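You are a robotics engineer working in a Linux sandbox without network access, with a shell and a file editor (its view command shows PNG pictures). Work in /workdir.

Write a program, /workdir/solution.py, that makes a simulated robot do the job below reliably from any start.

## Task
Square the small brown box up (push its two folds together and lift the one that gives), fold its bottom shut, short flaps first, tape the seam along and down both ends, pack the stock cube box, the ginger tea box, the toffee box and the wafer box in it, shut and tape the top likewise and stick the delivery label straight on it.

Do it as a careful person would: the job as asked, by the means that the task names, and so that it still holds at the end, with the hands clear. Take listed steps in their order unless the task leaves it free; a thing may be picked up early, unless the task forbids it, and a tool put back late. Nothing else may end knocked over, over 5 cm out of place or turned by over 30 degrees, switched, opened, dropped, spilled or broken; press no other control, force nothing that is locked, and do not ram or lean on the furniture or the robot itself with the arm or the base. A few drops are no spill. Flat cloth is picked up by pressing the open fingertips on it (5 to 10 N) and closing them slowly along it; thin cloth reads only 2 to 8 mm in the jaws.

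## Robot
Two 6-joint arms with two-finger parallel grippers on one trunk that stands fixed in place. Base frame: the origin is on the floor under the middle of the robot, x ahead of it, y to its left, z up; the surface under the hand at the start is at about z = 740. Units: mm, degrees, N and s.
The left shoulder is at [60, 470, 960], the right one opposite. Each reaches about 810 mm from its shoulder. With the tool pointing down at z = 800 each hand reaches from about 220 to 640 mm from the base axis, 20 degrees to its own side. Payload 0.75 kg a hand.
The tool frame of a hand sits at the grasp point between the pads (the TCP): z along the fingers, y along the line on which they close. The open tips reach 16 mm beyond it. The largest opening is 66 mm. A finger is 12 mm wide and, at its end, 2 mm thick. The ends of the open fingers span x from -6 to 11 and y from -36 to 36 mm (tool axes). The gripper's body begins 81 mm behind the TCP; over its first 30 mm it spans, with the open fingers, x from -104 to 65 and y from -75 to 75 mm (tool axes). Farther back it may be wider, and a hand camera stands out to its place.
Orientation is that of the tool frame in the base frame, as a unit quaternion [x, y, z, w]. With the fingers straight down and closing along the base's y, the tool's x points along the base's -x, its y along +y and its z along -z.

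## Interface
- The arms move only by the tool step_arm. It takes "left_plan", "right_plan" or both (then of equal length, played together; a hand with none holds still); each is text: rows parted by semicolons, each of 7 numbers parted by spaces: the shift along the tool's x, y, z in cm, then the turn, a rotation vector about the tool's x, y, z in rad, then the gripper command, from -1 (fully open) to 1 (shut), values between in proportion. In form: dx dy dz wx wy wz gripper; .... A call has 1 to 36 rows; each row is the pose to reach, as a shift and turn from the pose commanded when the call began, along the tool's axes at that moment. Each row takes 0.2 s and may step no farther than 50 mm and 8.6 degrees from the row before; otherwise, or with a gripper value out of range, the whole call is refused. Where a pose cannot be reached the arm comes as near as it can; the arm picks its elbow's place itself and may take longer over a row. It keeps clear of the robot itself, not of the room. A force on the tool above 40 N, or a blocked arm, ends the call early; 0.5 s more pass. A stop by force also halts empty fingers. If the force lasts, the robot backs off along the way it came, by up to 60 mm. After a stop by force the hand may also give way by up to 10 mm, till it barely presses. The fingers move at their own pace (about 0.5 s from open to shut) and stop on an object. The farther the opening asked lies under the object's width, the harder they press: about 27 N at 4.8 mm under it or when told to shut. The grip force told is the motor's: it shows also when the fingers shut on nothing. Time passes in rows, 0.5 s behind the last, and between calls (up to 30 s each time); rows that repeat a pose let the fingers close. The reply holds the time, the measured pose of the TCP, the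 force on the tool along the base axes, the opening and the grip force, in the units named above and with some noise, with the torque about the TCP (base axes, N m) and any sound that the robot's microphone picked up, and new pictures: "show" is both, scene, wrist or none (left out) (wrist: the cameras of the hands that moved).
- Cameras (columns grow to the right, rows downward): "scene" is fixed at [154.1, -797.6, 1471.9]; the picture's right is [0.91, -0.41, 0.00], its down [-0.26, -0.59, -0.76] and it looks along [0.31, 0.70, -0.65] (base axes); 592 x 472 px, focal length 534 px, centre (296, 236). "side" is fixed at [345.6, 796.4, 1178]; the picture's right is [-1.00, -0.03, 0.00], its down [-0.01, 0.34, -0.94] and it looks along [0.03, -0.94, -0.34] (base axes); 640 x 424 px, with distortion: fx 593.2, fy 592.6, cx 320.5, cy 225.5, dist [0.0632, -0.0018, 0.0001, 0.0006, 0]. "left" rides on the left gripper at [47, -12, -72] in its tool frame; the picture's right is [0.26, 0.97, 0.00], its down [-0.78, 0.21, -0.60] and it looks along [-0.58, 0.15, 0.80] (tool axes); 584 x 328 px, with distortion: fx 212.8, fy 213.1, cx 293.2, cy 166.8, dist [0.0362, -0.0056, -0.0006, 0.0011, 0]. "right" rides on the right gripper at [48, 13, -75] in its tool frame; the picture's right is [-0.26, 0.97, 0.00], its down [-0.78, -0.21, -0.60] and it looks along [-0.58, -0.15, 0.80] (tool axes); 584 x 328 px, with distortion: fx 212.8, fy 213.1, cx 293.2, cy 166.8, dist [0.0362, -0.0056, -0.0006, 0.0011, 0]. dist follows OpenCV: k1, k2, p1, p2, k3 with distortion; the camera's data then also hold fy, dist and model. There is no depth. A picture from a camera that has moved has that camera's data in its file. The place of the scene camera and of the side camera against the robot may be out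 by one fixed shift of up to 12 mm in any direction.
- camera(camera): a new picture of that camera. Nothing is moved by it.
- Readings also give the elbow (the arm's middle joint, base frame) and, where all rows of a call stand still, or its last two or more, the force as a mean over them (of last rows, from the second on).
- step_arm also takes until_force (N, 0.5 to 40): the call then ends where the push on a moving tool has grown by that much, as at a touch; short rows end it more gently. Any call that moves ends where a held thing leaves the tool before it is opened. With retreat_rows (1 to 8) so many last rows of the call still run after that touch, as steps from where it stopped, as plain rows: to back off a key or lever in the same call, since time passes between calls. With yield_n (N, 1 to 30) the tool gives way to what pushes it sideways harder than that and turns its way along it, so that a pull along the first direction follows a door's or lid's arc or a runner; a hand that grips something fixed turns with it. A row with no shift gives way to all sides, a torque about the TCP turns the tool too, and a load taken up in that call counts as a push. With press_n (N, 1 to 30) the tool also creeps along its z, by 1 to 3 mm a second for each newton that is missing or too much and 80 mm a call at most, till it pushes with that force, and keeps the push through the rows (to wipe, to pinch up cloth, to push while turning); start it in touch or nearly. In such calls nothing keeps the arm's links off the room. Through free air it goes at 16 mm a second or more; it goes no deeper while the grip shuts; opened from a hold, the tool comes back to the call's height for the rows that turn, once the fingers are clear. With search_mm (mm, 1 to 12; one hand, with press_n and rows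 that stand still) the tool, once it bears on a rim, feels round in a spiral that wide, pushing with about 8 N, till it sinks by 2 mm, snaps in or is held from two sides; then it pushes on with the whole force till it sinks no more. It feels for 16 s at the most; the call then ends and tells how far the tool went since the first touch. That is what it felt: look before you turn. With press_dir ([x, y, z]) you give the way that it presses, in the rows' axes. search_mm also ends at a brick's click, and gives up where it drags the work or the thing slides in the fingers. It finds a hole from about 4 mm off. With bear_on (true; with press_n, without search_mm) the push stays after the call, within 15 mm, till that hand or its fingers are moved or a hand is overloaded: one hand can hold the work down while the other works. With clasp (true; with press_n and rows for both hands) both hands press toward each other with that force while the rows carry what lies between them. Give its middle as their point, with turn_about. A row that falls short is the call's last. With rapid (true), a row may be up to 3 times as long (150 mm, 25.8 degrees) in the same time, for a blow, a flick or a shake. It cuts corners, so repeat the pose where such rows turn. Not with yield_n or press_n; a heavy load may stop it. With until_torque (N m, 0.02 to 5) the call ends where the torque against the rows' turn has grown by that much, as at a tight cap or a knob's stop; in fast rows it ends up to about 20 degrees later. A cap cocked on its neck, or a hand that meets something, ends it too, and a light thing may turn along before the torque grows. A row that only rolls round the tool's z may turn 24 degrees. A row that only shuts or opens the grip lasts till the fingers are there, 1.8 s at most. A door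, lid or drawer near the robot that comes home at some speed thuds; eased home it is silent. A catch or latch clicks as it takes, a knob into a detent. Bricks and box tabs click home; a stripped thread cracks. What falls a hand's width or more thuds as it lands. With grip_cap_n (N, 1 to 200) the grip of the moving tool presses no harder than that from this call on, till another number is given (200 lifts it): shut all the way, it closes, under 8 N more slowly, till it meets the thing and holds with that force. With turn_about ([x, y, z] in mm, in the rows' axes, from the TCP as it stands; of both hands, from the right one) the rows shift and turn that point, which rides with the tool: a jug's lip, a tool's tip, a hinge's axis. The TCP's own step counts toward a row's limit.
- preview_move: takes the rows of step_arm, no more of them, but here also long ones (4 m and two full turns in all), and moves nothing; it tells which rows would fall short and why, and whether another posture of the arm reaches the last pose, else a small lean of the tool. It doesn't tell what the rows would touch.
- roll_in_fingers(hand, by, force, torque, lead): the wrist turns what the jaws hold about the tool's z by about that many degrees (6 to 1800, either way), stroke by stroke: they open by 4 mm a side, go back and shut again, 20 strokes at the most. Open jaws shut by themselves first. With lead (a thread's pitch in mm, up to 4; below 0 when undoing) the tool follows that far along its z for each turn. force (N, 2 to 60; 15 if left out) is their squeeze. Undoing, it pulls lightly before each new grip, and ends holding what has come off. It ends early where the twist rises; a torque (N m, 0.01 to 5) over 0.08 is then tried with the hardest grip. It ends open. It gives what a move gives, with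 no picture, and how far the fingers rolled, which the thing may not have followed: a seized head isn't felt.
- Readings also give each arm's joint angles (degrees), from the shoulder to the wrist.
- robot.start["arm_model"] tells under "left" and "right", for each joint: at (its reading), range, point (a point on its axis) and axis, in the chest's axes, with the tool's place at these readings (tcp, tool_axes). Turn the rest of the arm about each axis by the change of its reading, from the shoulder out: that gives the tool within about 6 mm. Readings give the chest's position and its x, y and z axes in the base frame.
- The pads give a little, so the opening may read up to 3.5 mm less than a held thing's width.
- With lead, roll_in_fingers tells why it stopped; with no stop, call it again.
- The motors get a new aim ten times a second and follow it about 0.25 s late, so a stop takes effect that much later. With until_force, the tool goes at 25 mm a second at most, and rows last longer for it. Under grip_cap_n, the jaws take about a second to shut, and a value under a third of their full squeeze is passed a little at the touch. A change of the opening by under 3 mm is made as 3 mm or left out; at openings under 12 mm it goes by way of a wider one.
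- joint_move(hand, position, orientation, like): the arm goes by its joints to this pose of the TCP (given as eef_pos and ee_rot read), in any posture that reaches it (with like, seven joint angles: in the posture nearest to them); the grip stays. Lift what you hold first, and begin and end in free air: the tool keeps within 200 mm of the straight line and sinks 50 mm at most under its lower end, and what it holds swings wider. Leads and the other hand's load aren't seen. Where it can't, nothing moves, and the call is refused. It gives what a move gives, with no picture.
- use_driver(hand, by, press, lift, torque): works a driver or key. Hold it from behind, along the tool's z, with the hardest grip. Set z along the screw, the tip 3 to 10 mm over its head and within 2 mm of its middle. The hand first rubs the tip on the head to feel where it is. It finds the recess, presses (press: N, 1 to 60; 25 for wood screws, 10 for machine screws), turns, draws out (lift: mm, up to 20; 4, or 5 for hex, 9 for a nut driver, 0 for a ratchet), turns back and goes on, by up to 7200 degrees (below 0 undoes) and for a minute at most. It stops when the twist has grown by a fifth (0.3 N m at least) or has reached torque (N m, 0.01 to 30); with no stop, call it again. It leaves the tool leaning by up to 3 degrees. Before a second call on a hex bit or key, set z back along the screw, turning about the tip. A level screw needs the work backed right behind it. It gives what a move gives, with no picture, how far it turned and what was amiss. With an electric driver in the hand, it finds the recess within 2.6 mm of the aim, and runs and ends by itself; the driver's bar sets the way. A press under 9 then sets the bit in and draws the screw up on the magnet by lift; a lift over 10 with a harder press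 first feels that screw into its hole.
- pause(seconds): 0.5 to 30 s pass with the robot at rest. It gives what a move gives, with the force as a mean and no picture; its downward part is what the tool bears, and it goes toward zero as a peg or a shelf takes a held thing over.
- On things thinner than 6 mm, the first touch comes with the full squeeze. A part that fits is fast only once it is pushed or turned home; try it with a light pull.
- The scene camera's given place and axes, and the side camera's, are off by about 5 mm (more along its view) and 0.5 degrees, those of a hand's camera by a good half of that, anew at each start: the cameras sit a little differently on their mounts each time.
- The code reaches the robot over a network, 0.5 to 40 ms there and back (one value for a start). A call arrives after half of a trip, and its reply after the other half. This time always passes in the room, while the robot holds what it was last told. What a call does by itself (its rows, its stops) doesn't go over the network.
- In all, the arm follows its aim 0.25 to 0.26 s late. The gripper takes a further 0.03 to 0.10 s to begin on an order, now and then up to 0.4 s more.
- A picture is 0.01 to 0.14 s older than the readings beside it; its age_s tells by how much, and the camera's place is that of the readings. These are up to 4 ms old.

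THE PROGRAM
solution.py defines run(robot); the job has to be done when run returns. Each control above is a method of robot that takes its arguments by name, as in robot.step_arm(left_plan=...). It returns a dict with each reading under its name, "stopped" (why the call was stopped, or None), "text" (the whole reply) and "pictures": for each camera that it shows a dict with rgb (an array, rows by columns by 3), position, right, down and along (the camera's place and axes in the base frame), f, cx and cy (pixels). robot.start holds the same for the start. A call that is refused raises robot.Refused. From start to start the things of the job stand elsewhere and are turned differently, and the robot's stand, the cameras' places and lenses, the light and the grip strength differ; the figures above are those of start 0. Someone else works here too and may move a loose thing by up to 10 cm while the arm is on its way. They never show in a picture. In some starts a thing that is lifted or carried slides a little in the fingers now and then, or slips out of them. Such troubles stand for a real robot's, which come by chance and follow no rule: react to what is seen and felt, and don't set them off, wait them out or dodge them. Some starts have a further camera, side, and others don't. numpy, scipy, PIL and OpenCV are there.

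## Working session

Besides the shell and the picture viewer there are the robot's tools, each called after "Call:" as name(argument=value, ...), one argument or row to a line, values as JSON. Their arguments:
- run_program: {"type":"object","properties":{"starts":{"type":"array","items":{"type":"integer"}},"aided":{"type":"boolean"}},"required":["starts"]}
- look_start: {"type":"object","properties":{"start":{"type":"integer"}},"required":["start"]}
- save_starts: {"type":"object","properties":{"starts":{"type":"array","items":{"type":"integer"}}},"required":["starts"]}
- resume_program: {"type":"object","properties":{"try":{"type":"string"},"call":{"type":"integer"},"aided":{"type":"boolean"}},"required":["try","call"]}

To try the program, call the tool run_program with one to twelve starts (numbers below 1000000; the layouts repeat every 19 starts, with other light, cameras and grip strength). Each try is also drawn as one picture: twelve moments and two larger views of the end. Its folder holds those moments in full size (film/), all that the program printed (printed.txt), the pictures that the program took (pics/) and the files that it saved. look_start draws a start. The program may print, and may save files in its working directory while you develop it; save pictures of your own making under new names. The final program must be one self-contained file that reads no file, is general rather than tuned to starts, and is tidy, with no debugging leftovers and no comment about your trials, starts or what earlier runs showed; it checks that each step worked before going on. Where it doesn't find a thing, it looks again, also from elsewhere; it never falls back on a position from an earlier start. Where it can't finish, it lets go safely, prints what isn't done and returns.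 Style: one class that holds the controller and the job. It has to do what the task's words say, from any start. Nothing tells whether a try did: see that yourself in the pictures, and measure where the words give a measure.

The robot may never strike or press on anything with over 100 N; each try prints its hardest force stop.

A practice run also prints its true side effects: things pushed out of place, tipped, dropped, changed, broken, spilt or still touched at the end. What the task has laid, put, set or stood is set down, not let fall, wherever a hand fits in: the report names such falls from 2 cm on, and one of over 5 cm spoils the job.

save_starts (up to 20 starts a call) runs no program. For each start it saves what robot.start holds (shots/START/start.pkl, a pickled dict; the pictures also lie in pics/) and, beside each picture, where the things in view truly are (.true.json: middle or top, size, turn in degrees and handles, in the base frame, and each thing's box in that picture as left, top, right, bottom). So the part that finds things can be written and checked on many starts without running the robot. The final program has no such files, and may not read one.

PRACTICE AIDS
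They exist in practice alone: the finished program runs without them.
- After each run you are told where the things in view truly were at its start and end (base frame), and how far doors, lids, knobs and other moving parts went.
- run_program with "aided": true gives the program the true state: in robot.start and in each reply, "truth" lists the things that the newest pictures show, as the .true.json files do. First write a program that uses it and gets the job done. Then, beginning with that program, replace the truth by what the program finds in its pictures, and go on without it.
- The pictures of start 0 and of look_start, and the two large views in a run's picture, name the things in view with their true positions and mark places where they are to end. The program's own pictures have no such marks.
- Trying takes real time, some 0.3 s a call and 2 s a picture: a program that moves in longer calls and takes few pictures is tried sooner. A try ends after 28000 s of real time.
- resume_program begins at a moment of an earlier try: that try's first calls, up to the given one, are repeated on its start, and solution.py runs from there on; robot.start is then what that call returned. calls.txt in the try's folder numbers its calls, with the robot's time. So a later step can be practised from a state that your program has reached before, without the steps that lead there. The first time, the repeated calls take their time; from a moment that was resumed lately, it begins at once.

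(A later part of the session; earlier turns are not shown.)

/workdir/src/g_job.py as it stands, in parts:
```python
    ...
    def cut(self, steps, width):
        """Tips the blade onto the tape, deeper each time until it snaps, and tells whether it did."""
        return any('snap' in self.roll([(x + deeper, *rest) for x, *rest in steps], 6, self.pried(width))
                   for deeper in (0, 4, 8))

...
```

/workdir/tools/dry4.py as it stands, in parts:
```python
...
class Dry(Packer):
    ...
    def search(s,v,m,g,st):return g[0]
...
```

```bash
cd /workdir && sed -n 1,240p src/b_ways.py | grep -n "def \|^[A-Z_]* =" ; sed -n '/^def gun_grip/,/^def label_grip/p' src/b_ways.py
```

```text
4:def descent(T):
8:def goods_grip(half, pitch, roll, side):
14:def goods_picking(solid, *grip):
20:def gun_grip(slant):
24:def gun_drawing(x, place, along, slant, turn):
29:def gun_hanging(x, place, along, slant, turn, around):
31:    def hand(point, toward, slant, turn):
42:def gun_picking(x, slant, aside, turn, nearer):
50:def dragging(point, pull, turn, slant=6):
56:def dragged(x, along, pull):
62:def squaring_stop(x, heel, slant, side):
70:def squaring_lift(x, slant, y, side):
75:    def arc(angle, pivot, radius, height=0.0):
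86:def squared(x):
91:def standing_up(x, B, along, slant, side):
101:def folding(B, crease, short, side, slant):
116:def folding_level(B, crease, along, turn):
124:def holding_short(B):
133:def holding_long(B, side, turn):
140:def holding_aside(start, B, turn):
146:def taping(B, x, z, slope, askew=0, heel=0):
152:def taping_steps(stance, grip):
172:def clasping(hand, stance, x, place, along, pitch):
181:def towing(B, flap, far, slant, side):
188:def turning_over(hand, B, E, turn, roll):
190:    def at(F, angle, away):
200:def spreading(hand, B, along, start):
208:def raising(hand, B, along, start):
215:def packing(B, half, column, row, tilt):
221:def label_grip(turn, side, slant):
226:def peeling(L, grip):
231:def laying(L, grip):
233:    def at(x, z, pitch):
239:def dabbing(L, spots, side):
def gun_grip(slant):
    return tip([slant / 2 - 42.5, -18, -18], axes(lean(EX, slant), y=-EY))


def gun_drawing(x, place, along, slant, turn):
    grip = shifted(gun_grip(slant), -along * EX) @ pose(R=rot(UP, turn))
    return [*descent(gun_pose(x) @ grip), gun_pose(place) @ grip]


def gun_hanging(x, place, along, slant, turn, around):
    """Held lightly by its handle's end, the gun swings down in the jaws. So it is turned, and laid down nose first."""
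    def hand(point, toward, slant, turn):
        return pose(point, rot(UP, toward) @ gun_grip(slant)[:3, :3] @ rot(UP, turn))
    pivot, over = [-40 - along, -18, 0], 180 * round(x[3])
    start = np.r_[apply(gun_pose(x), pivot)[:2], TABLE + 26]
    arc = [apply(gun_pose(place) @ about([154, 0, -29], EY, a), pivot) for a in (80, 70, 58, 45, 30, 15, 0)]
    first, last = (np.r_[p[:2], arc[0][2] + 25] for p in (start, arc[0]))
    return [*descent(hand(start, x[2], slant, turn)), hand(first, x[2], 0, turn),
            hand((first + last) / 2, x[2] + (wrap(place[2] + over - x[2]) + around) / 2, 0, turn),
            *[hand(p, place[2], a, turn + over) for p, a in zip([last, last, *arc], (0, 30, 30, 30, 30, 20, 10, 0, 0))]]


def gun_picking(x, slant, aside, turn, nearer):
    """The gun is gripped, drawn nearer and round, and rolled up on its sole: lifted as it lies, it would tip."""
    G, grip = gun_pose(x + [-nearer, 0, turn, 0]), gun_grip(slant)
    way = [G @ about([148, -57, -29], rot(UP, -aside) @ EY, a) @ grip for a in (0, 17, 34, 51, 68)]
    lifted = about(way[-1][:3, 3], rot(UP, x[2] + turn - aside) @ EY, 10) @ way[-1]
    return [*descent(gun_pose(x) @ grip), gun_pose(x) @ grip, *way, shifted(lifted, 60 * UP)]


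def dragging(point, pull, turn, slant=6):
    """The shut right hand comes down on a point, goes along and rises."""
    return [tip(point + share * pull + z * UP, rot(UP, turn) @ axes(lean(EX, slant), x=EY))
            for share, z in ((0, 41), (0, 0), (1, 0), (1, 41))]


def dragged(x, along, pull):
    """Where that leaves the carton, which trails behind the finger, less so from its left end."""
    turned = x[2] + math.degrees(pull @ lying(x)[:3, 1] * max(along, along / 2) / (along ** 2 + 110 ** 2))
    return np.r_[(apply(lying(x), along * EX) + pull - rot(UP, turned) @ EX * along)[:2], turned]


def squaring_stop(x, heel, slant, side):
    """The shut left hand at the flat carton's left fold: above, down on the table, following the rising wall, off."""
    F = lying(x) @ pose([-185, 0, 0])
    steps = [(-14, 55, slant), (-11, -2, slant), (-5, 8, slant), (26, 14, 36), (45, 27, 43),
             (14, 32, 43), (-75, 125, 43)]
    return [F @ tip([u, 0, z], rot(EX, heel) @ axes(lean(EX, a), x=side * EY)) for u, z, a in steps]


def squaring_lift(x, slant, y, side):
    """The open right hand pushes the right fold and lifts it, then both tips bend the tube past square.

    The carton only buckles open if it is pushed right at the crease: one tip lies on it and sets the other's height.
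    """
    def arc(angle, pivot, radius, height=0.0):
        return pivot + radius * cos(angle), height + (radius - height) * sin(angle)
    steps = [(383, 70), (383, 3.5), (358, 3.5), *[arc(a, 209, 150, 3.5) for a in (6, 12, 20)], arc(30, 207, 150, 3.5),
             arc(45, 211, 150, 3.5), arc(60, 211, 150, 3.5), arc(75, 242, 148), arc(90, 268, 146), arc(90, 270, 142),
             arc(105, 272, 139), arc(120, 274, 140), arc(135, 276, 142),
             *[arc(a, 275, 152) for a in (125, 113, 101, 90)], (300, 160), (320, 215)]
    F = lying(x) @ pose([-191, 0, 0])
    return [F @ tip([u, y, z], axes(lean(-EX, slant if k < 7 else 6), y=side * EX), 33 * side)
            for k, (u, z) in enumerate(steps)]


def squared(x):
    """The tube that squaring makes of a flat carton."""
    return np.r_[apply(lying(x), [4, 0, 0])[:2], x[2] + 90, 13, np.zeros(4)]


def standing_up(x, B, along, slant, side):
    """A pinch on the upper one of the tube's bottom flaps, and the way that stands the tube at B by it."""
    L, flap = box_pose('tube', x), hinge(RIGHT, 0, x[3]) @ pose([0, along, 30])
    lifting, hanging = (flap @ pose(R=rot(EY, a)) @ tip([0, 0, 0], axes(lean(-EY, slant), y=side * EX))
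                        for a in (-18, 0))
    way = [(L, 880, 0), (between(L, B, .4), 935, .5), (B, 925, 1), (B, B[2, 3], 1)]
    way = [pose([*T[:2, 3], z], T[:3, :3]) @ between(lifting, hanging, share) for T, z, share in way]
    return [back(L @ lifting, 65), L @ lifting, *way, back(way[-1], 80)]


def folding(B, crease, short, side, slant):
    """The shut hand folds a flap by bearing on its edge with the fingers' flank; a short one far past level.

    The flank slopes so much that it presses the light box down more than it pushes it away.
    """
    steps = [(a, 36, sink, 77) for a, sink in ((-3, -40), (-3, -4), (3, 8), (15, 8), (30, 6), (45, 5), (60, 4))]
    steps += [(76, 18, 3, 76)] + ([(92, 5, 2, 72), (112, 5, 2, 68), (130, 5, 2, 66)] if short else [(91, -15, 8, 74)])
    poses = []
    for angle, tilt, sink, radius in steps:
        edge = rot(EY, angle) @ [0, 0 if short else -55, radius]
        point = edge - rot(EY, max(angle, tilt + 23)) @ [4.5, 0, 22] - sink * UP
        poses.append(B @ crease @ tip(point, rot(EY, tilt) @ axes(lean(EY, slant), y=side * EX)))
    return poses


def folding_level(B, crease, along, turn):
    """The open left hand, nearly level, folds the left flap by its edge and draws back."""
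    steps = [(-4, 4, -35), (-4, 4, -4), (0, 5, 8), (15, 11, 9), (30, 16, 7), (45, 19, 6), (60, 23, 5), (76, 27, 4),
             (92, 31, 4), (76, 27, 4), (60, 23, 5), (50, 20, -20), (25, 30, -55)]
    return [B @ crease @ pose(rot(EY, a) @ [0, along, 76] - sink * UP, rot(UP, turn) @ axes(lean(EX, 90 - pitch), x=UP))
            @ pose([13.5, 0, 6]) for a, pitch, sink in steps]


def holding_short(B):
    """The open right hand holds both short flaps down: a tip on the far one, a flank on the near one.

    It comes down heeled over, so that its body passes inside the right flap.
    """
    return [B @ tip([x, -41, z], rot(EX, -heel) @ axes(lean(EX, 25), x=EY), 33)
            for x, z, heel in ((52, 170, 5), (52, 80, 10), (48, 42, 10), (48, 42, 0))]


def holding_long(B, side, turn):
    """The open left hand closes the left flap and ends with a fingertip on each long flap."""
    R = rot(UP, turn) @ axes(lean(-EY, 48), y=side * EX)
    return [B @ tip(apply(hinge(LEFT), rot(EY, a) @ [-3, 5, radius]) + z * UP, R, 33 * side)
            for a, radius, z in ((36, 56, 45), (36, 56, 2), (60, 56, -2), (75, 56, -5), (90, 56, -22), (90, 53, -38))]


def holding_aside(start, B, turn):
    """The left hand leaves the seam to the gun and holds the box beside it."""
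    R = rot(UP, turn) @ axes(lean(-EY, 55), y=np.sign(start[:3, 1] @ B[:3, 0]) * EX)
    return [start, shifted(start, 50 * UP)] + [B @ tip([40 - turn, 59 + turn / 8, TOP + z], R) for z in (25, -38)]


def taping(B, x, z, slope, askew=0, heel=0):
    """The gun's pose with its roller at x, z on the seam and its length sloping by so many degrees."""
    R = rot(EX, -heel) @ axes(-EY, x=EX * cos(slope) - UP * sin(slope)) @ rot(EY, askew)
    return B @ pose([x, 1, z] - R @ ROLLER, R)


def taping_steps(stance, grip):
    """The roller's steps: to the far end, up it, over the edge, along the seam, round, down the near end, cutting, off.

    The jaws bear little twist, so on each end the gun points at the wall as nearly as table and stand allow.
    The more slanted the grip, the more askew the gun has to go round, or the wrist would come straight.
    """
    askew = max(0, math.degrees(math.asin(grip[0, 2])) - 7)
    first, last = ((5, 0, 0), (7, 0, 0)) if stance == 'inverted' else ((11, 0, 12), (17, 0, 14))
    return dict(come=[(136, 70, 146), (134, 20, 150)],
                up=[(131, 20, 150), (111, 20, 150), (111, 58, 157)],
                over=[(112, 86, 140), (105, 80, 108)],
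                start=[(104, 77, 100), (97, 66, 97), (94, 51, 94), (56, 51, 94)],
                along=[(-92, 51, 94, max(0, askew - 9))],
                round=[(-108, 58, 94, max(askew / 2, askew - 5)), *[(-128, 66, a, askew) for a in (84, 70, 56)],
                       (-127, 65, 28), (-129, 62, *first)],
                down=[(-129, 53, *first), (-108, 53, *first), (-108, 20, *last)],
                cut=[(-113, 14, 44), (-112, 5, 56, askew / 3)],
                off=[(-141, 7, 56, askew / 3), (-150, 50, 56, askew / 3)])


def clasping(hand, stance, x, place, along, pitch):
    """An open hand lies against a long wall, its large camera up, and goes with the box from x to another place."""
    B, E, z = box_pose(stance, x), box_pose(stance, place), 36 if stance == 'upright' else -30
    steps = [(B, 35, 25), (B, 10, 0), (B, -2, 0), (pose(E[:3, 3], between(B, E, .3)[:3, :3]), -2, 0),
             (E, -2, 0), (E, 14, 0), (E, 34, 60)]
    return [F @ tip([along, SIDE[hand] * (78.5 + away), z + up], axes(lean(-SIDE[hand] * EY, 90 - pitch), x=-UP))
            for F, away, up in steps]


def towing(B, flap, far, slant, side):
    """The right hand pinches a standing long flap and draws the box along its seam by it."""
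    grip = B @ flap @ tip([0, 0, 45], axes(lean(EY, slant), y=side * EX))
    end = shifted(grip, far * B[:3, 0])
    return [back(grip, 75), grip, end, back(end, 75)]


def turning_over(hand, B, E, turn, roll):
    """A hand's part in turning the box over from B to E: the spread right one turns it, the shut left is a pivot."""
    def at(F, angle, away):
        point, inward = [0, SIDE[hand] * (78.5 + away), -22], -SIDE[hand] * EY
        R = axes(lean(inward, 90 - 9 * cos(angle)), x=rot(EY, -turn * roll) @ UP) if hand == 'right' else \
            rot(EY, -turn * angle) @ axes(lean(inward, 82), x=rot(EY, turn * (angle - roll)) @ -UP)
        return F @ pose(R=rot(EY, turn * angle)) @ tip(point, R)
    high = [pose([*between(B, E, .5)[:2, 3], 942], between(B, E, .6 + k / 30)[:3, :3]) for k in range(13)]
    return [at(B, 0, away) for away in (28, 8, -6.5)] + [at(F, 15 * k, -6.5) for k, F in enumerate(high)] \
        + [at(shifted(E, z * UP), 180, away) for z, away in ((20, -6.5), (0, -6.5), (0, 12), (45, 34))]


def spreading(hand, B, along, start):
    """An open hand hooks over a long flap that leans inward by start at most, and bends it outward."""
    inward = -SIDE[hand] * EY
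    hook, R = along * EX + 14 * lean(inward, 68) + 6 * lean(inward, 158), axes(lean(inward, 50), x=-UP)
    steps = [(start, 40), (start, 4), (start - 5, -6), (-20, -6), (-40, -4), (-58, -3), (-35, 5), (-20, 50)]
    return [B @ tip(apply(hinge(2 - SIDE[hand], a), [0, 0, 77]) + hook + z * UP, R) for a, z in steps]


def raising(hand, B, along, start):
    """An open hand pushes a long flap that leans out by start nearly upright: farther, it would bar the short ones."""
    R = axes(lean(-SIDE[hand] * EY, 70 - abs(along) / 2), x=-UP)
    return [B @ tip(apply(hinge(2 - SIDE[hand], a), [-away, 0, 55]) + along * EX, R)
            for a, away in ((start - 5, 30), (start, 4), (-8, 4), (9, 4), (-12, 35))]


def packing(B, half, column, row, tilt):
    """The pose of one of the goods as it touches the box's floor, tipped on its inner edge."""
    edge = pose([52.5 * column, row * (68 - 2 * half[1]), -45], rot(EX, row * tilt))
    return B @ edge @ pose([0, row * half[1], half[2]])


def label_grip(turn, side, slant):
```

```bash
cd /workdir && ls tools; cat > tools/rolly.py <<'EOF'
import glob,re,sys,numpy as np
rows=[]
for f in sorted(glob.glob('runs/*/log.txt')):
    run=f.split('/')[1]
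    if not run[:3].isdigit() or int(run[:3])<int(sys.argv[1]): continue
    cur=[]
    L=open(f).read().split('\n')
    for i,l in enumerate(L):
        m=re.search(r'^(\d+) .*?([a-z_]+/(?:<genexpr>/)?roll)(?:/move)?:\d+.*roller \[([^\]]*)\] fk \[([^\]]*)\] box \[([^\]]*)\]',l)
        if m:
            v=[np.array(m[k].split(),float) for k in (3,4,5)]
            phi=float(re.search(r'phi (-?\d+)',l)[1]); t=float(re.search(r'phi -?\d+ t(-?\d+)',l)[1])
            cur.append((int(m[1]),m[2],phi,t,*v))
            if m[2]=='tape/roll' and len(cur)>1 and 'cut' in cur[-2][1]:
                rows.append((run,cur)); cur=[]
        if l.startswith('TROUBLE'): cur=[]
out=[]
for run,c in rows:
    far=[r for r in c if r[1]=='roll_on/roll' and r[2]>100]; near=[r for r in c if r[1]=='roll_on/roll' and r[2]<60]
    land=[r for r in c if r[1]=='land/roll']; cut=[r for r in c if 'cut' in r[1]]
    if not(far and near and land): continue
    al=c[[k for k,r in enumerate(c) if r is land[-1]][0]+1]
    rr=[far[0],land[-1],al,near[0],near[-1],cut[0]]
    print(run,c[0][0],' true y',' '.join('%4.0f'%r[4][1] for r in rr),' fk y',' '.join('%4.0f'%r[5][1] for r in rr),' box',far[0][6],near[0][6],'n',len(far)//2,len(near)//2,len(cut),'t',' '.join('%3.0f'%r[3] for r in rr))
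    out.append([r[4][1] for r in rr]+[r[5][1] for r in rr])
out=np.array(out); print(len(out)); print(out.mean(0).round(1)); print(out.std(0).round(1))
EOF
python3 tools/rolly.py 95
```

```text
anch.py
astdiff.py
bench.py
cls.py
crop.py
dragmap.py
droppath.py
droppath2.py
drops.py
dry.py
dry2.py
dry3.py
dry4.py
dry5.py
dry6.py
ed.py
expo.py
expo2.py
fitarm.py
fitarm2.py
fitkp.py
flapsee.py
flatview.py
flex.py
flex2.py
foldl.py
foldr.py
folds.py
full.py
gdrops.py
gfetch.py
grip.py
gseat.py
gsee.py
gunfit.py
gunfit2.py
gunfit3.py
gunfit4.py
gunfit5.py
gunmap.py
gunmap2.py
gunmap3.py
gunv.py
gunview.py
holds.py
inbox.py
lab.py
lab2.py
labelstat.py
lay.py
layouts.pkl
layouts.py
ld.py
mont.py
names.py
off.py
ov.py
paths.py
pk.py
plot.py
pnp.py
q2max.py
restfit.py
rollq.py
sag.py
sag2.py
sag3.py
sawerr.py
seatlog.py
show.py
skew.py
st.py
startstat.py
sub.py
surv.py
t_cal.py
t_kin.py
t_rep.py
tapesheet.py
wallstat.py
why.py
wrap.py
097_start222 173  true y   -8   -6   -6   -5  -46  -58  fk y   -2    5    4    2   -0   -2  box [-8.  9. -0.] [-8.  7. -0.] n 1 4 3 t  90  90  90  90  90  79
097_start222 247  true y  -11   -8   -6   -5   -5  -13  fk y   -2    3    1    2    1   -2  box [-3.  4. -0.] [ 6.  2. -0.] n 4 1 1 t  90  90  89  91  91  90
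097_start222 538  true y   -6   -4   -4   -6   -6   -5  fk y    2    5    6    1    1    0  box [ 1.  1. -0.] [ 5.  1. -0.] n 1 1 1 t  91  90  90  79  77  92
097_start228 158  true y    1    7    8    6    3    1  fk y   -0    6    7    2    2    0  box [4. 4. 0.] [4. 4. 0.] n 1 1 1 t  90  90  90  90  90  90
097_start228 433  true y   -0    9   10    1    2    5  fk y   -2    7   10   -0   -0    2  box [ 3.  2. -0.] [ 3.  2. -0.] n 1 1 1 t  90  90  90  77  75  91
097_start229 139  true y    4    7    6   -2   -2   -6  fk y    0    5    6    3    3    1  box [-4.  6. -0.] [-4.  5. -0.] n 1 1 2 t  91  90  91  91  91  91
097_start229 415  true y    2    6    4   -3   -3   -6  fk y    0    6    7    1    9    4  box [-4.  4. -0.] [-4.  4. -0.] n 1 2 1 t  91  90  90  80  80  94
097_start230 221  true y   -6   -6   -6   -6   -6   -6  fk y    1    5    7    1   -0    0  box [-2. -5.  0.] [ 0. -6.  0.] n 1 1 1 t  90  90  90  91  91  91
097_start230 487  true y   -8   -4   -2   -7   -7   -5  fk y   -0    8    9   -0   -2    0  box [-1. -5. -0.] [-1. -5. -0.] n 1 1 1 t  91  90  90  78  77  92
097_start231 133  true y  -12   -7   -7   -9   -8   -9  fk y   -1    4    5    2    1   -0  box [-1. -8. -0.] [ 5. -9. -0.] n 1 1 2 t  90  90  90  90  90  91
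097_start231 419  true y  -12   -7   -5  -12  -14  -10  fk y   -2    7    7   -0   -1    0  box [-0. -9. -0.] [-0. -9. -0.] n 1 1 1 t  90  90  90  78  76  91
097_start232 133  true y   -6   -5   -3   -9   -5   -9  fk y    1    4    7   -1    2   -1  box [-5. -5. -0.] [-1. -7. -0.] n 1 1 2 t  90  90  90  90  90  91
097_start232 416  true y   -8   -5   -2   -7   -8   -6  fk y    1    6   10   -1   -1    1  box [-4. -7. -0.] [-4. -7. -0.] n 1 1 1 t  90  90  90  78  76  91
097_start233 147  true y   -9   -2   -3   -3   -4   -7  fk y   -0    6    3    2    1   -0  box [ 2. -5. -0.] [ 1. -4. -0.] n 1 1 2 t  90  90  90  91  91  92
097_start233 428  true y  -12   -3   -0   -5   -5   -5  fk y   -2    8    8   -0    1    1  box [ 1. -6. -0.] [ 2. -6. -0.] n 1 1 1 t  90  90  90  79  77  93
097_start46 164  true y   -8   -2   -1   -2   -4   -6  fk y   -1    5    5    4    2    1  box [ 4. -4. -0.] [ 5. -4. -0.] n 1 1 1 t  90  90  90  90  90  91
097_start46 449  true y   -7    0   -0   -5   -6   -6  fk y   -1    7    8    1   -1    1  box [ 4. -3. -0.] [ 4. -3. -0.] n 1 1 1 t  90  90  90  78  76  91
097_start56 146  true y   -6   -3   -4   -6   -6   -9  fk y   -1    5    6    1    1   -0  box [-3. -5. -0.] [-1. -6. -0.] n 1 1 1 t  90  90  90  90  90  91
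097_start56 405  true y   -6   -2   -3   -7   -6   -5  fk y   -1    7    8   -0    2    2  box [-4. -4. -0.] [-3. -4. -0.] n 1 1 1 t  90  90  90  79  77  92
098_start234 403  true y   -6   -5   -6   -9   -7   -5  fk y    2    5    7    0    2    2  box [-9. -6. -0.] [-6. -9. -0.] n 1 1 2 t  91  90  90  91  91  93
099_start234 278  true y   -7   -5   -8   -9   -8   -8  fk y    2    6    6   -0    1    1  box [-11.  -4.  -0.] [-2. -5. -0.] n 1 1 1 t  91  91  90  90  91  91
101_start241 204  true y  -12   -8   -7   -8  -10  -14  fk y   -2    5    5    3    1   -1  box [-4.  4. -0.] [ 8.  2. -0.] n 1 1 1 t  90  89  90  91  91  90
101_start241 509  true y  -10   -5   -4   -7   -6   -1  fk y    1    6    6    0    1    3  box [ 4.  1. -0.] [ 5.  1. -0.] n 4 1 1 t  91  90  90  79  76  93
101_start243 187  true y  -10   -9   -9  -10   -9  -12  fk y   -1    5    6    2    2   -1  box [-2. -7. -0.] [ 3. -8. -0.] n 1 1 1 t  90  90  90  91  91  91
101_start243 485  true y  -11   -5   -4  -10   -9   -7  fk y    2    6    8    3    1    3  box [ 1. -7. -0.] [-0. -7. -0.] n 1 1 1 t  91  91  91  79  77  92
101_start245 180  true y    3    5    1    0   -3  -12  fk y    0    5    5    2    2   -1  box [-2.  0. -0.] [-2.  0. -0.] n 1 2 2 t  90  90  89  91  93  90
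101_start245 451  true y    2    7    6   -4   -3   -1  fk y   -1    7    9   -0    3    1  box [-2.  0. -0.] [-2.  0. -0.] n 1 1 1 t  90  90  90  78  76  92
102_start247 159  true y    1    7    8    2    5    2  fk y    0    7    8    3    4    2  box [3. 1. 0.] [4. 1. 0.] n 1 1 2 t  90  90  90  90  90  90
102_start247 446  true y   -1   12   11    2    1    3  fk y   -0   10   10    1    1    4  box [ 4.  3. -0.] [ 2.  3. -0.] n 1 1 1 t  90  90  90  78  76  91
102_start248 223  true y   -1    4   -3  -14  -43  -64  fk y   -1    4   -1    1    1    0  box [-1.  6. -0.] [ 0.  7. -0.] n 1 4 2 t  90  90  89  93  94  82
102_start248 311  true y   -2    1   -3   -5   -4  -10  fk y   -2    5    3    2    2    1  box [ 0.  5. -0.] [-1.  5. -0.] n 1 1 2 t  90  90  90  91  92  92
102_start248 630  true y   -2    4    3   -5   -7   -0  fk y   -1    6    5   -1    2    1  box [ 1.  2. -0.] [ 0.  2. -0.] n 1 1 1 t  91  90  90  80  78  94
102_start249 210  true y   -6   -5   -1   -8   -6   -9  fk y    1    4    6    2    3    1  box [ 0. -1. -1.] [ 5. -0. -1.] n 1 1 2 t  90  90  91  91  92  91
102_start249 479  true y   -7   -1   -2   -6   -6   -2  fk y   -0    7    6   -0    2    2  box [-1. -7. -0.] [ 0. -7. -0.] n 1 1 1 t  90  90  90  79  77  93
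102_start250 133  true y  -12   -6   -5   -7   -9  -11  fk y   -1    6    7    4    2    2  box [ 2. -8. -0.] [ 2. -9. -0.] n 1 1 2 t  90  90  90  91  91  91
102_start250 426  true y  -12   -7   -5  -11  -10   -8  fk y    1    7    7   -0    2    2  box [-0. -9. -0.] [ 0. -9. -0.] n 1 1 1 t  91  90  90  79  77  94
102_start251 133  true y  -10   -8   -8  -10  -12  -14  fk y   -0    5    6    0   -1   -1  box [-5. -9.  0.] [ -4. -10.   0.] n 1 1 2 t  90  90  89  91  91  91
102_start251 431  true y  -12   -7   -5  -13  -11  -10  fk y   -1    6    9   -3   -2   -1  box [-5. -9. -0.] [-4. -9. -0.] n 1 1 1 t  90  90  90  78  76  93
102_start252 146  true y   -8   -0   -1   -3   -5   -7  fk y   -1    6    6    1    1   -2  box [ 2. -4.  0.] [ 3. -4.  0.] n 1 1 2 t  90  90  90  91  91  91
102_start252 481  true y  -10   -1   -1   -5   -4   -4  fk y   -2    5    6    0    0   -1  box [ 1. -5. -0.] [ 2. -5. -0.] n 1 1 1 t  90  90  90  78  76  92
102_start253 264  true y   -6   -3   -1   -4   -4   -5  fk y    0    5    7    4    4    1  box [-9. -6. -0.] [-4. -7. -0.] n 1 1 1 t  91  91  91  91  91  92
102_start253 563  true y   -8   -3   -6   -7   -5   -4  fk y    1    7    7    3    2    2  box [-8. -6. -0.] [-9. -6. -0.] n 1 1 1 t  91  90  90  79  77  93
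102_start255 167  true y   -6    1    0   -0   -3   -6  fk y    0    5    5    3    2    0  box [ 3. -2. -0.] [ 4. -2. -0.] n 1 1 1 t  90  90  90  91  90  91
102_start255 445  true y   -6    2    2   -4   -3   -2  fk y   -1    7    8   -1    0    1  box [ 3. -4. -0.] [ 3. -4. -0.] n 1 1 1 t  90  90  90  78  76  91
107_start256 150  true y  -11  -10  -10  -10  -14  -22  fk y   -0    6   -0    3    1    6  box [ -4. -10.  -0.] [ -3. -10.  -0.] n 1 2 3 t  90  90  90  91  89  88
107_start256 471  true y  -11   -7   -8  -13  -10   -9  fk y    0    7    6   -0    4   -0  box [-4. -9. -0.] [-2. -9. -0.] n 1 1 1 t  91  91  93  80  78  94
107_start257 136  true y   -7   -3   -0   -0   -0   -4  fk y   -1    4    6    1   -0   -1  box [ 2. -2. -0.] [ 4. -2. -0.] n 1 1 2 t  90  90  91  91  91  92
107_start257 403  true y   -7   -2    0   -3   -4    2  fk y   -1    6    7   -1   -2   -0  box [ 3. -3. -0.] [ 4. -3. -0.] n 1 1 1 t  90  90  90  78  76  93
107_start258 174  true y   -1    1   -8   -5   -5   -8  fk y   -1    3    5    2    2   -1  box [-5.  0. -0.] [-5.  0. -0.] n 1 1 2 t  90  90  90  91  92  92
107_start258 434  true y   -3    3   -0   -7   -5   -3  fk y   -2    5    7   -2   -0    0  box [-6. -2. -0.] [-6. -2. -0.] n 1 1 1 t  90  90  92  79  77  93
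107_start259 151  true y  -14   -0  -12   -8  -22  -30  fk y   -2    4    4    1    2   -1  box [ 2. -8. -0.] [ 2. -8. -0.] n 1 2 2 t  89  93  90  92  95  89
107_start259 408  true y  -15   -4  -15   -9   -8   -7  fk y   -1    7    5   -0    2    1  box [ 2. -9. -0.] [ 2. -9. -0.] n 1 1 1 t  90  90  91  79  78  94
107_start260 213  true y   -9   -4   -2   -2   -4   -9  fk y   -0    4    6    3    3   -0  box [ 2.  6. -0.] [ 5.  6. -0.] n 1 2 2 t  90  90  91  90  92  92
107_start260 475  true y   -6   -5   -3   -5   -5   -3  fk y    1    6    6    0   -0    2  box [ 4.  2. -0.] [ 5.  2. -0.] n 1 1 1 t  90  90  90  78  76  91
107_start261 134  true y   -1    4    4    1    2    2  fk y   -0    7    8    0    2    1  box [ 2.  0. -0.] [ 6. -1. -0.] n 1 1 1 t  90  90  90  90  91  92
107_start261 407  true y    1    5    6    2    1    1  fk y   -1    8    9    1    1    1  box [ 5.  0. -0.] [ 3. -0. -0.] n 1 1 1 t  91  90  90  79  77  92
107_start262 203  true y  -11  -10  -10  -12  -11  -10  fk y    1    5    7    2    1    1  box [  0. -10.  -0.] [  2. -10.   0.] n 1 1 1 t  91  90  91  91  91  92
107_start262 480  true y  -10   -5   -4   -8  -11   -7  fk y    2    7    8    4    0    2  box [-1. -9. -0.] [ 1. -9. -0.] n 1 1 1 t  91  91  91  79  77  93
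107_start263 192  true y    3    6    6    4    4    3  fk y   -2    5    6    2    2   -1  box [4. 6. 0.] [ 5.  6. -0.] n 1 1 1 t  91  90  90  91  91  91
107_start263 532  true y    0    7    7    3    3    5  fk y   -2    6    7    0   -1    2  box [ 6.  7. -0.] [ 6.  7. -0.] n 1 1 1 t  91  90  90  78  76  92
107_start264 203  true y    5    7    5    0    1    2  fk y   -1    4    6   -0    0   -2  box [-3.  2. -0.] [ 0.  1. -0.] n 1 1 1 t  90  90  90  90  90  91
107_start264 523  true y    8   10    8    5    2    4  fk y    1    6    9    2    1    2  box [-2.  3. -0.] [-1.  3. -0.] n 1 1 1 t  90  90  90  78  76  91
107_start265 147  true y   -8   -3   -3   -7   -8   -7  fk y   -0    5    6    1    0    0  box [-3. -7. -0.] [ 0. -8. -0.] n 1 1 1 t  90  90  90  90  90  91
107_start265 399  true y   -7   -2   -1   -9   -9   -8  fk y   -1    6    8   -1   -1    1  box [-3. -7. -0.] [-2. -7. -0.] n 1 1 1 t  91  90  90  78  76  91
111_start267 136  true y   -2    3   -3   -4   -5   -9  fk y   -2    6    6    2    2    1  box [ 1.  8. -0.] [ 2.  5. -0.] n 1 1 2 t  90  90  90  91  91  90
111_start267 442  true y    3    4   -1  -15  -26  -30  fk y    1    6    9    0    3   -1  box [ 0.  4. -0.] [ 1.  4. -0.] n 4 4 1 t  90  90  93  78  77  88
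111_start267 531  true y   -0    6    1   -0    1    0  fk y    1    7    7    1    2    1  box [ 1.  4. -0.] [ 2.  4. -0.] n 1 1 1 t  90  90  91  78  77  92
111_start268 229  true y  -11   -7  -15  -19  -31  -44  fk y   -1    6    6   -0    1   -2  box [-2. -2. -1.] [ 5. -1. -1.] n 1 4 3 t  91  91  89  91  93  86
111_start268 315  true y  -11   -9  -18  -21  -63  -66  fk y   -2    5    4    3    1   -1  box [-6. -8. -0.] [ 1. -9. -0.] n 1 4 2 t  90  90  90  92  94  81
111_start268 424  true y   -9  -11  -16  -20  -23  -38  fk y   -1    5    4    2    3    1  box [-4. -7. -0.] [ 5. -6. -0.] n 1 1 2 t  90  90  90  92  92  87
111_start268 732  true y  -11   -4  -10  -20  -17  -17  fk y   -1    6    7    0    3    1  box [-3. -9. -0.] [-4. -9. -0.] n 1 1 1 t  91  91  91  79  78  92
111_start273 222  true y  -10  -10  -17  -11  -10  -10  fk y   -1    7    7    3    2   -0  box [-4. -7. -0.] [ 7. -9. -0.] n 1 1 2 t  91  90  96  92  92  94
111_start273 498  true y  -13   -9   -9  -12  -12   -8  fk y    0    7    8    1    1    3  box [ 2. -8. -0.] [ 0. -8. -0.] n 1 1 1 t  91  90  90  80  78  93
111_start275 153  true y  -14   -9  -10  -12  -12  -16  fk y   -2    7    0    2    2    1  box [ -4. -11.  -0.] [ -5. -11.  -0.] n 1 1 2 t  90  90  89  91  92  91
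111_start275 437  true y  -14   -8   -9  -16  -15  -14  fk y    1    7    7   -0    2    4  box [ -5. -12.  -0.] [ -6. -12.  -0.] n 1 1 1 t  91  90  90  79  77  92
75
[-6.3 -1.8 -2.9 -6.4 -8.4 -9.8 -0.4  5.8  6.3  1.1  1.3  0.7]
[ 5.3  5.7  6.3  5.7 10.9 13.8  1.2  1.2  2.1  1.5  1.6  1.6]
```

```bash
cd /workdir && cat src/b_things.py src/b_box.py; grep -n "roller" -B12 -A8 dev/*.py | sed -n 1,90p
```

```text
# ------------------------------------------------------------------ the things
# A thing is known by a vector x that begins with its place on the table and its heading.
# Its model is a dict from looks (see evidence) to convex shapes, each given by its corners.

CARD = 'card tape/yellow green red blue'
GOODS = {'stock cube box': ('yellow', (75, 48, 30)), 'ginger tea box': ('green', (80, 52, 40)),
         'toffee box': ('red', (78, 50, 32)), 'wafer box': ('blue', (80, 54, 38))}
GOODS_LOAD = np.array([0, 0, 0, .8])
FACES = ([0, 1, 2], [0, 2, 1], [1, 2, 0])
FEEDER_HEIGHT = 815.3
AT_HAND = np.array([410, -500, 10, 0.])
ROLL, ROLLER = np.array([36, 10, 0.]), np.array([141, -49, 0.])


def flat_model(x):
    """The flat carton about its middle: x from its left fold to its right one, y toward its top flaps."""
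    sheets = [(-184, 7, -35, 12, 124), (-33, 12.5, 183, 12.5, 128), (-184, 1, 34, 1, 128), (36, 1, 184, 4, 124)]
    shapes = [apply(lying(x), [(u, s * half, z) for u, z in ((left, low), (right, high)) for s in (1, -1)])
              for left, low, right, high, half in sheets]
    return {CARD: shapes + [corners(block(lying(x), [-183, -123, 4], [183, 123, 7]))]}


def flat_solids(x):
    return [block(lying(x), [-185, -128, 0], [185, 128, 13])]


def upright_model(x):
    """The upright box with its floor."""
    return {CARD: [corners(solid) for solid in (*box_solids('upright', x), footprint(x, -4))]}


def goods_solids(name, x):
    """One of the goods; x[3] tells on which face it lies."""
    half = np.array(GOODS[name][1])[FACES[round(x[3])]] / 2
    return [(lying(x, TABLE + half[2]), half)]


def goods_look(name):
    others = [colour for colour, _ in GOODS.values() if colour != GOODS[name][0]]
    return GOODS[name][0] + '/white ' + ' '.join(others)


def gun_pose(x):
    """The frame of the tape gun: x from its handle to its roller, z along its roll's axis.

    x[3] tells how it rests: on its plate (0), its other side (1), its sole (2) or its roll (3, more as it rocks).
    """
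    over, tipped, height = ((0, 0, 29), (180, 0, 27), (90, 6, 46), (-90, -21, 49))[min(round(x[3]), 3)]
    rocked = about(ROLL, UP, 15 * max(x[3] - 3, 0))
    return lying(x, TABLE + height) @ pose(R=rot(EX, over) @ rot(UP, tipped)) @ rocked


def gun_arc(radius, z, angles=range(0, 360, 15)):
    return [ROLL + (radius * cos(a), radius * sin(a), z) for a in angles]


def gun_model(G, flipped=False):
    """Roll, core and handle, as far as the plate leaves them in sight."""
    edge, face = (22.2, -24) if flipped else (-99, 25)
    handle = [(x, -18 + s * y, t * z) for x in (-152.5, -23) for y, z in ((11, 11), (7, 16))
              for s in (1, -1) for t in (1, -1)]
    roll, core = (np.maximum(arc, [-99, edge, -99])
                  for arc in (gun_arc(54.3, -24) + gun_arc(54.3, 24), gun_arc(37.5, face)))
    return {'tape red/card white': [apply(G, roll)], 'red/white': [apply(G, core), apply(G, handle)]}


# The edges of roll, core, plate and neck that show to the camera of a hand that holds the gun.
GUN_EDGES = np.vstack([gun_arc(54.3, 24, range(110, 260, 3)), gun_arc(37.9, 24, range(110, 260, 3)),
                       gun_arc(54.3, -24, range(182, 226, 2)), np.linspace([-30, -35.8, -25.6], [8, -35.8, -25.6], 16),
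                       np.linspace([-38, 22.2, -25.6], [-24, 22.2, -25.6], 8),
                       np.linspace([-23.3, -28, -25.6], [-23.3, -8, -25.6], 16)])


def gun_load(grip):
    """Balls that cover the gun, and where its weight acts, in the frame of a tool that holds it."""
    balls = np.array([(35, 11, 0, 58), (95, -25, 0, 36), (135, -42, 0, 32), (-70, -18, 0, 22), (-105, -18, 0, 22),
                      (-138, -18, 0, 22)], float)
    return np.column_stack([apply(inv(grip), balls[:, :3]), balls[:, 3]]), np.r_[inv(grip)[:3, 3], 4.5]


def gun_solids(x):
    G = gun_pose(x)
    roll = [block(G @ pose(ROLL, rot(UP, a)), [-50, -27, -29], [50, 27, 29]) for a in (0, 60, 120)]
    return roll + [block(G, [-154, -30, -29], [-20, -6, 16]), block(G, [80, -62, -29], [154, 10, 27])]


def label_model(x):
    """The label on the box; x[3] tells how far its pinched end is bent up."""
    L, ends = lying(x, BOX_HEIGHT['upright'] + TOP + 1), ((57, 0), (x[3] / 6 - 57, x[3]))
    return {'white grey/': [apply(L, [(u, y, z) for u, z in (end, (-16, 0)) for y in (-38, 38)]) for end in ends]}


def feeder_solids(x):
    """The feeder, and the label on it."""
    L = lying(x, FEEDER_HEIGHT)
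    return [block(L, [-33, -60, -75], [85, 60, -1]), block(L, [-57, -38, 0], [57, 38, 0])]


def feeder_model(x):
    feeder, label = map(corners, feeder_solids(x))
    return {'white/': [label], 'dark/white grey': [feeder]}


def leaflet_solids(x, depth=150):
    return [block(lying(x) @ pose(R=rot(EY, 25)), [0, -212, 0], [depth, 212, 300])]


def thing(solids, look, height, distance, slant, model=None, extras=(), rests=0):
    """How to see a thing: at what height to aim, from how far and how slanted.

    extras tells how far its numbers after the third may be off, and rests in how many ways it can lie.
    """
    return dict(solids=solids, look=look, height=height, distance=distance, slant=slant,
                spread=[40, 40, 20, *extras], rests=rests,
                model=model or (lambda x: {look: [corners(solid) for solid in solids(x)]}))


THINGS = {
    'flat': thing(flat_solids, CARD, 750, (330, 450), (0, 35), flat_model),
    'tube': thing(partial(box_solids, 'tube'), CARD, 820, (340, 480), (25, 55), extras=[20, 2, 2, 2, 2]),
    'inverted': thing(partial(box_solids, 'inverted'), CARD, 870, (380, 480), (45, 65), extras=[4, 3, 3, 3, 3]),
    'upright': thing(partial(box_solids, 'upright'), CARD, 820, (340, 460), (40, 60), upright_model, [1, 3, 3, 3, 3]),
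    'tape gun': thing(gun_solids, 'tape/', 780, (200, 290), (0, 30),
                      lambda x: gun_model(gun_pose(x), round(x[3]) == 1), [.2], 8),
    'feeder': thing(feeder_solids, 'white/', FEEDER_HEIGHT, (180, 280), (0, 40),
                    lambda x: {'white/': [corners(feeder_solids(x)[1])]}),
    'label': thing(lambda x: [], 'white grey/', 846, (190, 290), (0, 45), label_model, [10]),
    'leaflet': thing(leaflet_solids, 'white/', 800, (400, 500), (20, 60),
                     lambda x: {'white/card tape grey': [corners(leaflet_solids(x, 0)[0])]}),
    **{name: thing(partial(goods_solids, name), goods_look(name), 765, (190, 290), (0, 30), None, [.01], 3)
       for name in GOODS}}
STANCES = ('flat', 'tube', 'inverted', 'upright')

# ------------------------------------------------------------------ the box

FAR, LEFT, NEAR, RIGHT = range(4)
BOX_HEIGHT = {'inverted': 866.3, 'upright': 792.5}
TOP = 53.5
LABEL_PLACE = pose([0, 28, TOP])     # on the front flap, as the leaflet shows, and clear of its edge
SQUARING, BENCH, FILLING = np.array([[385., -230, -85], [355, -130, -31], [370, -235, 0]])
CREEP = np.array([0, -10, -5])      # how the light, empty box shifts while its short flaps pull it square


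def hinge(side, angle=0.0, skew=0.0):
    """An upper flap in the frame of the standing box: x inward, y along its crease, z along the flap."""
    x, y, z = rot(UP, 90 * side) @ ([76.75, 0, 51] if side % 2 else [111.75, 0, 47])
    turn = 180 + 90 * side - (0 if side % 2 else skew)
    return pose([x + y * sin(skew), y * cos(skew), z], rot(UP, turn) @ rot(EY, angle))


def box_pose(stance, x):
    """The frame of the squared box: in its middle, x along the seam, z through the end that is worked on."""
    if stance == 'tube':
        return lying(x, TABLE + 1.75 + 76.75 * cos(x[3])) @ pose(R=axes(-EX, y=-UP))
    return lying(x, BOX_HEIGHT[stance])


def box_solids(stance, x):
    """Walls and flaps of the squared box. x: its place and heading, its skew, and how far its flaps are folded."""
    B, solids = box_pose(stance, x), []
    for side in range(4):
        half = 110 if side % 2 else 74
        wall = B @ hinge(side, 0, x[3])
        below = (51 if side % 2 else 47) * 2 + (3 if stance == 'upright' else 76)
        solids.append(block(wall, [-1.75, -half - 1, -below], [1.75, half + 1, 0]))
        solids.append(block(wall @ pose(R=rot(EY, x[4 + side])), [-1.75, -half, 0], [1.75, half, 76]))
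    return solids


def with_flaps(x, angles):
    return np.r_[x[:4], [angles.get(flap, x[4 + flap]) for flap in range(4)]]


def footprint(x, margin=0):
    return block(lying(x), [-114 - margin, -79 - margin, 0], [114 + margin, 79 + margin, 60])
dev/base1.py-119-            if t and t['n'] == self.n - 1: s += ' | %s %s y%d t%d %s' % (n[:5], np.array(t['centre'], int), t['yaw'], t['tilt'], np.array(t.get('handles', []), int).ravel())
dev/base1.py-120-        print(' '.join(s.split()))
dev/base1.py-121-BOX = 'small brown box'; GUN = 'red tape gun'
dev/base1.py-122-def lean(d, deg):
dev/base1.py-123-    """tool z: down, leaning by deg so that it points toward the horizontal direction d."""
dev/base1.py-124-    a = math.radians(deg); return unit(d) * math.sin(a) - UP * math.cos(a)
dev/base1.py-125-def box_frame(b):
dev/base1.py-126-    """frame at the left fold of the front wall, from the truth, box lying on its front wall"""
dev/base1.py-127-    t = b.truth[BOX + ' inside']; R = rot(UP, t['yaw'])
dev/base1.py-128-    return pose(np.r_[t['top'][:2], 740] + R @ [-110, 44.5, 0], R)
dev/base1.py-129-ROLLER = np.array([141, -49, 0.])
dev/base1.py-130-def gun_pose(p, d, deg):
dev/base1.py:131:    """gun frame with its roller's middle at p, travelling along d, handle deg from d."""
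dev/base1.py-132-    c, s = math.cos(math.radians(deg)), math.sin(math.radians(deg)); d = unit(d)
dev/base1.py-133-    R = axes(np.cross(UP, d), x=-c * d - s * UP)
dev/base1.py-134-    return pose(np.asarray(p, float) - R @ ROLLER, R)
dev/base1.py-135-def boxT(b, fresh=2):
dev/base1.py-136-    """box frame from the truth: origin in the middle, X left->right, Y to the top flaps, Z front->back"""
dev/base1.py-137-    M = {'front': (0, 0, -76.75), 'back': (0, 0, 76.75), 'left': (-111.75, 0, 0), 'right': (111.75, 0, 0)}; A = []; P = []
dev/base1.py-138-    last = max(t['n'] for t in b.truth.values())
dev/base1.py-139-    for n, t in b.truth.items():
--
dev/dev.py-115-        for n, t in self.truth.items():
dev/dev.py-116-            w = n.split()[3:]
dev/dev.py-117-            if not n.startswith(BOX) or t['n'] < last - fresh + 1 or w == ['inside']: continue
dev/dev.py-118-            if not w: A.append(M['front']); P.append(t['centre'])
dev/dev.py-119-            elif w[1] == 'wall': A.append(M[w[0]]); P.append(t['centre'])
dev/dev.py-120-            else: A.append(np.add(M[w[0]], [0, (51 if w[0] in ('front', 'back') else 47) * (1 if w[1] == 'top' else -1), 0])); P.append(t['pivot'])
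dev/dev.py-121-        A, P = np.array(A, float), np.array(P, float)
dev/dev.py-122-        R = Rotation.align_vectors(P - P.mean(0), A - A.mean(0))[0].as_matrix()
dev/dev.py-123-        return pose(P.mean(0) - R @ A.mean(0), R)
dev/dev.py-124-def gunpose(b):
dev/dev.py-125-    t = b.truth[GUN]; c = np.array(t['centre'], float); h = np.array(t['handles'], float).ravel()[:3] - c; Bi = inv(b.box())
dev/dev.py-126-    h = Bi[:3, :3] @ h; phi = math.degrees(math.atan2(h[2], -h[0])) + 11; zz = cos(t['tilt']); r = apply(Bi, c) + Rotation.align_vectors([unit(h), [0, -1, zz]], [unit([-88, -18, 0]), UP], weights=[10, 1])[0].apply(ROLLER)
dev/dev.py:127:    return 'phi %.0f t%.0f roller %s fk %s' % (phi, t['tilt'], fmt(r), fmt(apply(Bi @ b.at('right') @ inv(b.grip), ROLLER)))
dev/dev.py-128-def true_flat(T):
dev/dev.py-129-    loc = {'': (110, 0), ' left wall': (75, 0), ' back wall': (260, 0), ' right wall': (295, 0), ' left top flap': (75, 85), ' left bottom flap': (75, -85), ' right top flap': (295, 85), ' right bottom flap': (295, -85), ' front top flap': (110, 88.7), ' front bottom flap': (110, -88.7), ' back top flap': (260, 88.7), ' back bottom flap': (260, -88.7)}
dev/dev.py-130-    A = np.array([v for k, v in loc.items() if BOX + k in T]); B = np.array([T[BOX + k]['centre'][:2] for k in loc if BOX + k in T]); assert len(A) > 1
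dev/dev.py-131-    a = A - A.mean(0); b = B - B.mean(0); R = rot(UP, math.degrees(math.atan2((a[:, 0] * b[:, 1] - a[:, 1] * b[:, 0]).sum(), (a * b).sum())))
dev/dev.py-132-    return pose(np.r_[B.mean(0) - R[:2, :2] @ A.mean(0), 740], R)
--
dev/dev_old.py-106-    return B @ pose([x, y, z] - R @ ROLLER, R)
dev/dev_old.py-107-def lookat(b, h, point, dirs, dists=(170, 220)):
dev/dev_old.py-108-    out = []
dev/dev_old.py-109-    for d in dirs:
dev/dev_old.py-110-        for r in dists:
dev/dev_old.py-111-            for roll in range(0, 360, 30):
dev/dev_old.py-112-                z = unit(d); C = pose(point - r * z, rot(z, roll) @ axes(z, x=[.3, .2, 1]) @ rot(EX, -16)); T = C @ inv(b.mount[h])
dev/dev_old.py-113-                for q in b.postures(h, T): out.append((min(b.clearance(h, q)[0], 50) + min(b.ease(q[None]), 15) - 5 * np.abs(q - b.wanted[h]).sum(), q))
dev/dev_old.py-114-    sc, q = max(out, key=lambda o: o[0]); print('look', round(sc), np.degrees(q).astype(int)); b.travel(h, q); b.snap(h)
dev/dev_old.py-115-def gunpose(b):
dev/dev_old.py-116-    t = b.truth[GUN]; c = np.array(t['centre'], float); h = np.array(t['handles'], float).ravel()[:3] - c; Bi = inv(b.B)
dev/dev_old.py-117-    h = Bi[:3, :3] @ h; phi = math.degrees(math.atan2(h[2], -h[0])) + 11; r = apply(Bi, c) + axes(-EY, x=EX * cos(phi) - UP * sin(phi)) @ ROLLER
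dev/dev_old.py:118:    return 'phi %.0f roller %s' % (phi, r.round()) if t['n'] == b.n else ''
dev/dev_old.py-119-def true_flat(T):
dev/dev_old.py-120-    loc = {'': (110, 0), ' left wall': (75, 0), ' back wall': (260, 0), ' right wall': (295, 0), ' left top flap': (75, 85), ' left bottom flap': (75, -85), ' right top flap': (295, 85), ' right bottom flap': (295, -85), ' front top flap': (110, 88.7), ' front bottom flap': (110, -88.7), ' back top flap': (260, 88.7), ' back bottom flap': (260, -88.7)}
dev/dev_old.py-121-    A = np.array([v for k, v in loc.items() if BOX + k in T]); B = np.array([T[BOX + k]['centre'][:2] for k in loc if BOX + k in T])
dev/dev_old.py-122-    a = A - A.mean(0); b = B - B.mean(0); R = rot(UP, math.degrees(math.atan2((a[:, 0] * b[:, 1] - a[:, 1] * b[:, 0]).sum(), (a * b).sum())))
dev/dev_old.py-123-    return pose(np.r_[B.mean(0) - R[:2, :2] @ A.mean(0), 740], R)
```

```bash
cd /workdir && cat tools/tapesheet.py; python3 tools/tapesheet.py 111 275 268; ls -la view/tape_111*
```

```text
"""contact sheet: the tape checks (bottom, top) and the last look at the label, from the pictures that a try took"""
import sys, glob, json, numpy as np, cv2
def row(d):
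    shots = [(p, json.load(open(p[:-3] + 'json'))) for p in sorted(glob.glob(d + '/pics/*_right.png'))]
    out = []
    # a tape check has its target 22 degrees below the axis, 180..280 mm off; seam checks aim at the top's height
    def target(c, z):
        v = np.cos(np.radians(22)) * np.array(c['along']) + np.sin(np.radians(22)) * np.array(c['down'])
        s = (z - c['position'][2]) / v[2]
        return np.array(c['position']) + s * v, s
    end = len(shots) - 2
    for top in (846, 920):
        found = None
        for k in range(end):
            for n in (1, 2, 3):
                for m in (1, 2, 3):
                    if k + n + m >= len(shots): continue
                    (a, sa), (b, sb), (c, sc) = target(shots[k][1], top - 21.5), target(shots[k + n][1], top), target(shots[k + n + m][1], top - 21.5)
                    if all(140 < s < 330 for s in (sa, sb, sc)) and 150 < a[0] - c[0] < 260 and np.linalg.norm((a + c) / 2 - b) < 60 and np.linalg.norm(b[:2] - [355, -120]) < 80:
                        if found is None or k > found[0]: found = (k, k + n, k + n + m)
        out = ([cv2.imread(shots[k][0])[110:, 130:460] for k in found] if found else [np.zeros((218, 330, 3), np.uint8)] * 3) + out
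        end = found[0] - 25 if found else end
    out.append(cv2.imread(shots[-1][0])[:218, 130:460])
    im = np.hstack([cv2.resize(o, (260, 172), interpolation=cv2.INTER_AREA) for o in out])
    cv2.putText(im, d.split('start')[1], (2, 16), 0, .6, (0, 255, 255), 2)
    return im
dirs = [d for d in sorted(glob.glob('runs/%s_start*' % sys.argv[1])) if len(sys.argv) < 3 or d.split('start')[1] in sys.argv[2:]]
for i in range(0, len(dirs), 6):
    cv2.imwrite('view/tape_%s_%d.png' % (sys.argv[1], i // 6), np.vstack([row(d) for d in dirs[i:i + 6]]))
-rw-r--r-- 1 agent agent 879676 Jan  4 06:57 view/tape_111_0.png
```

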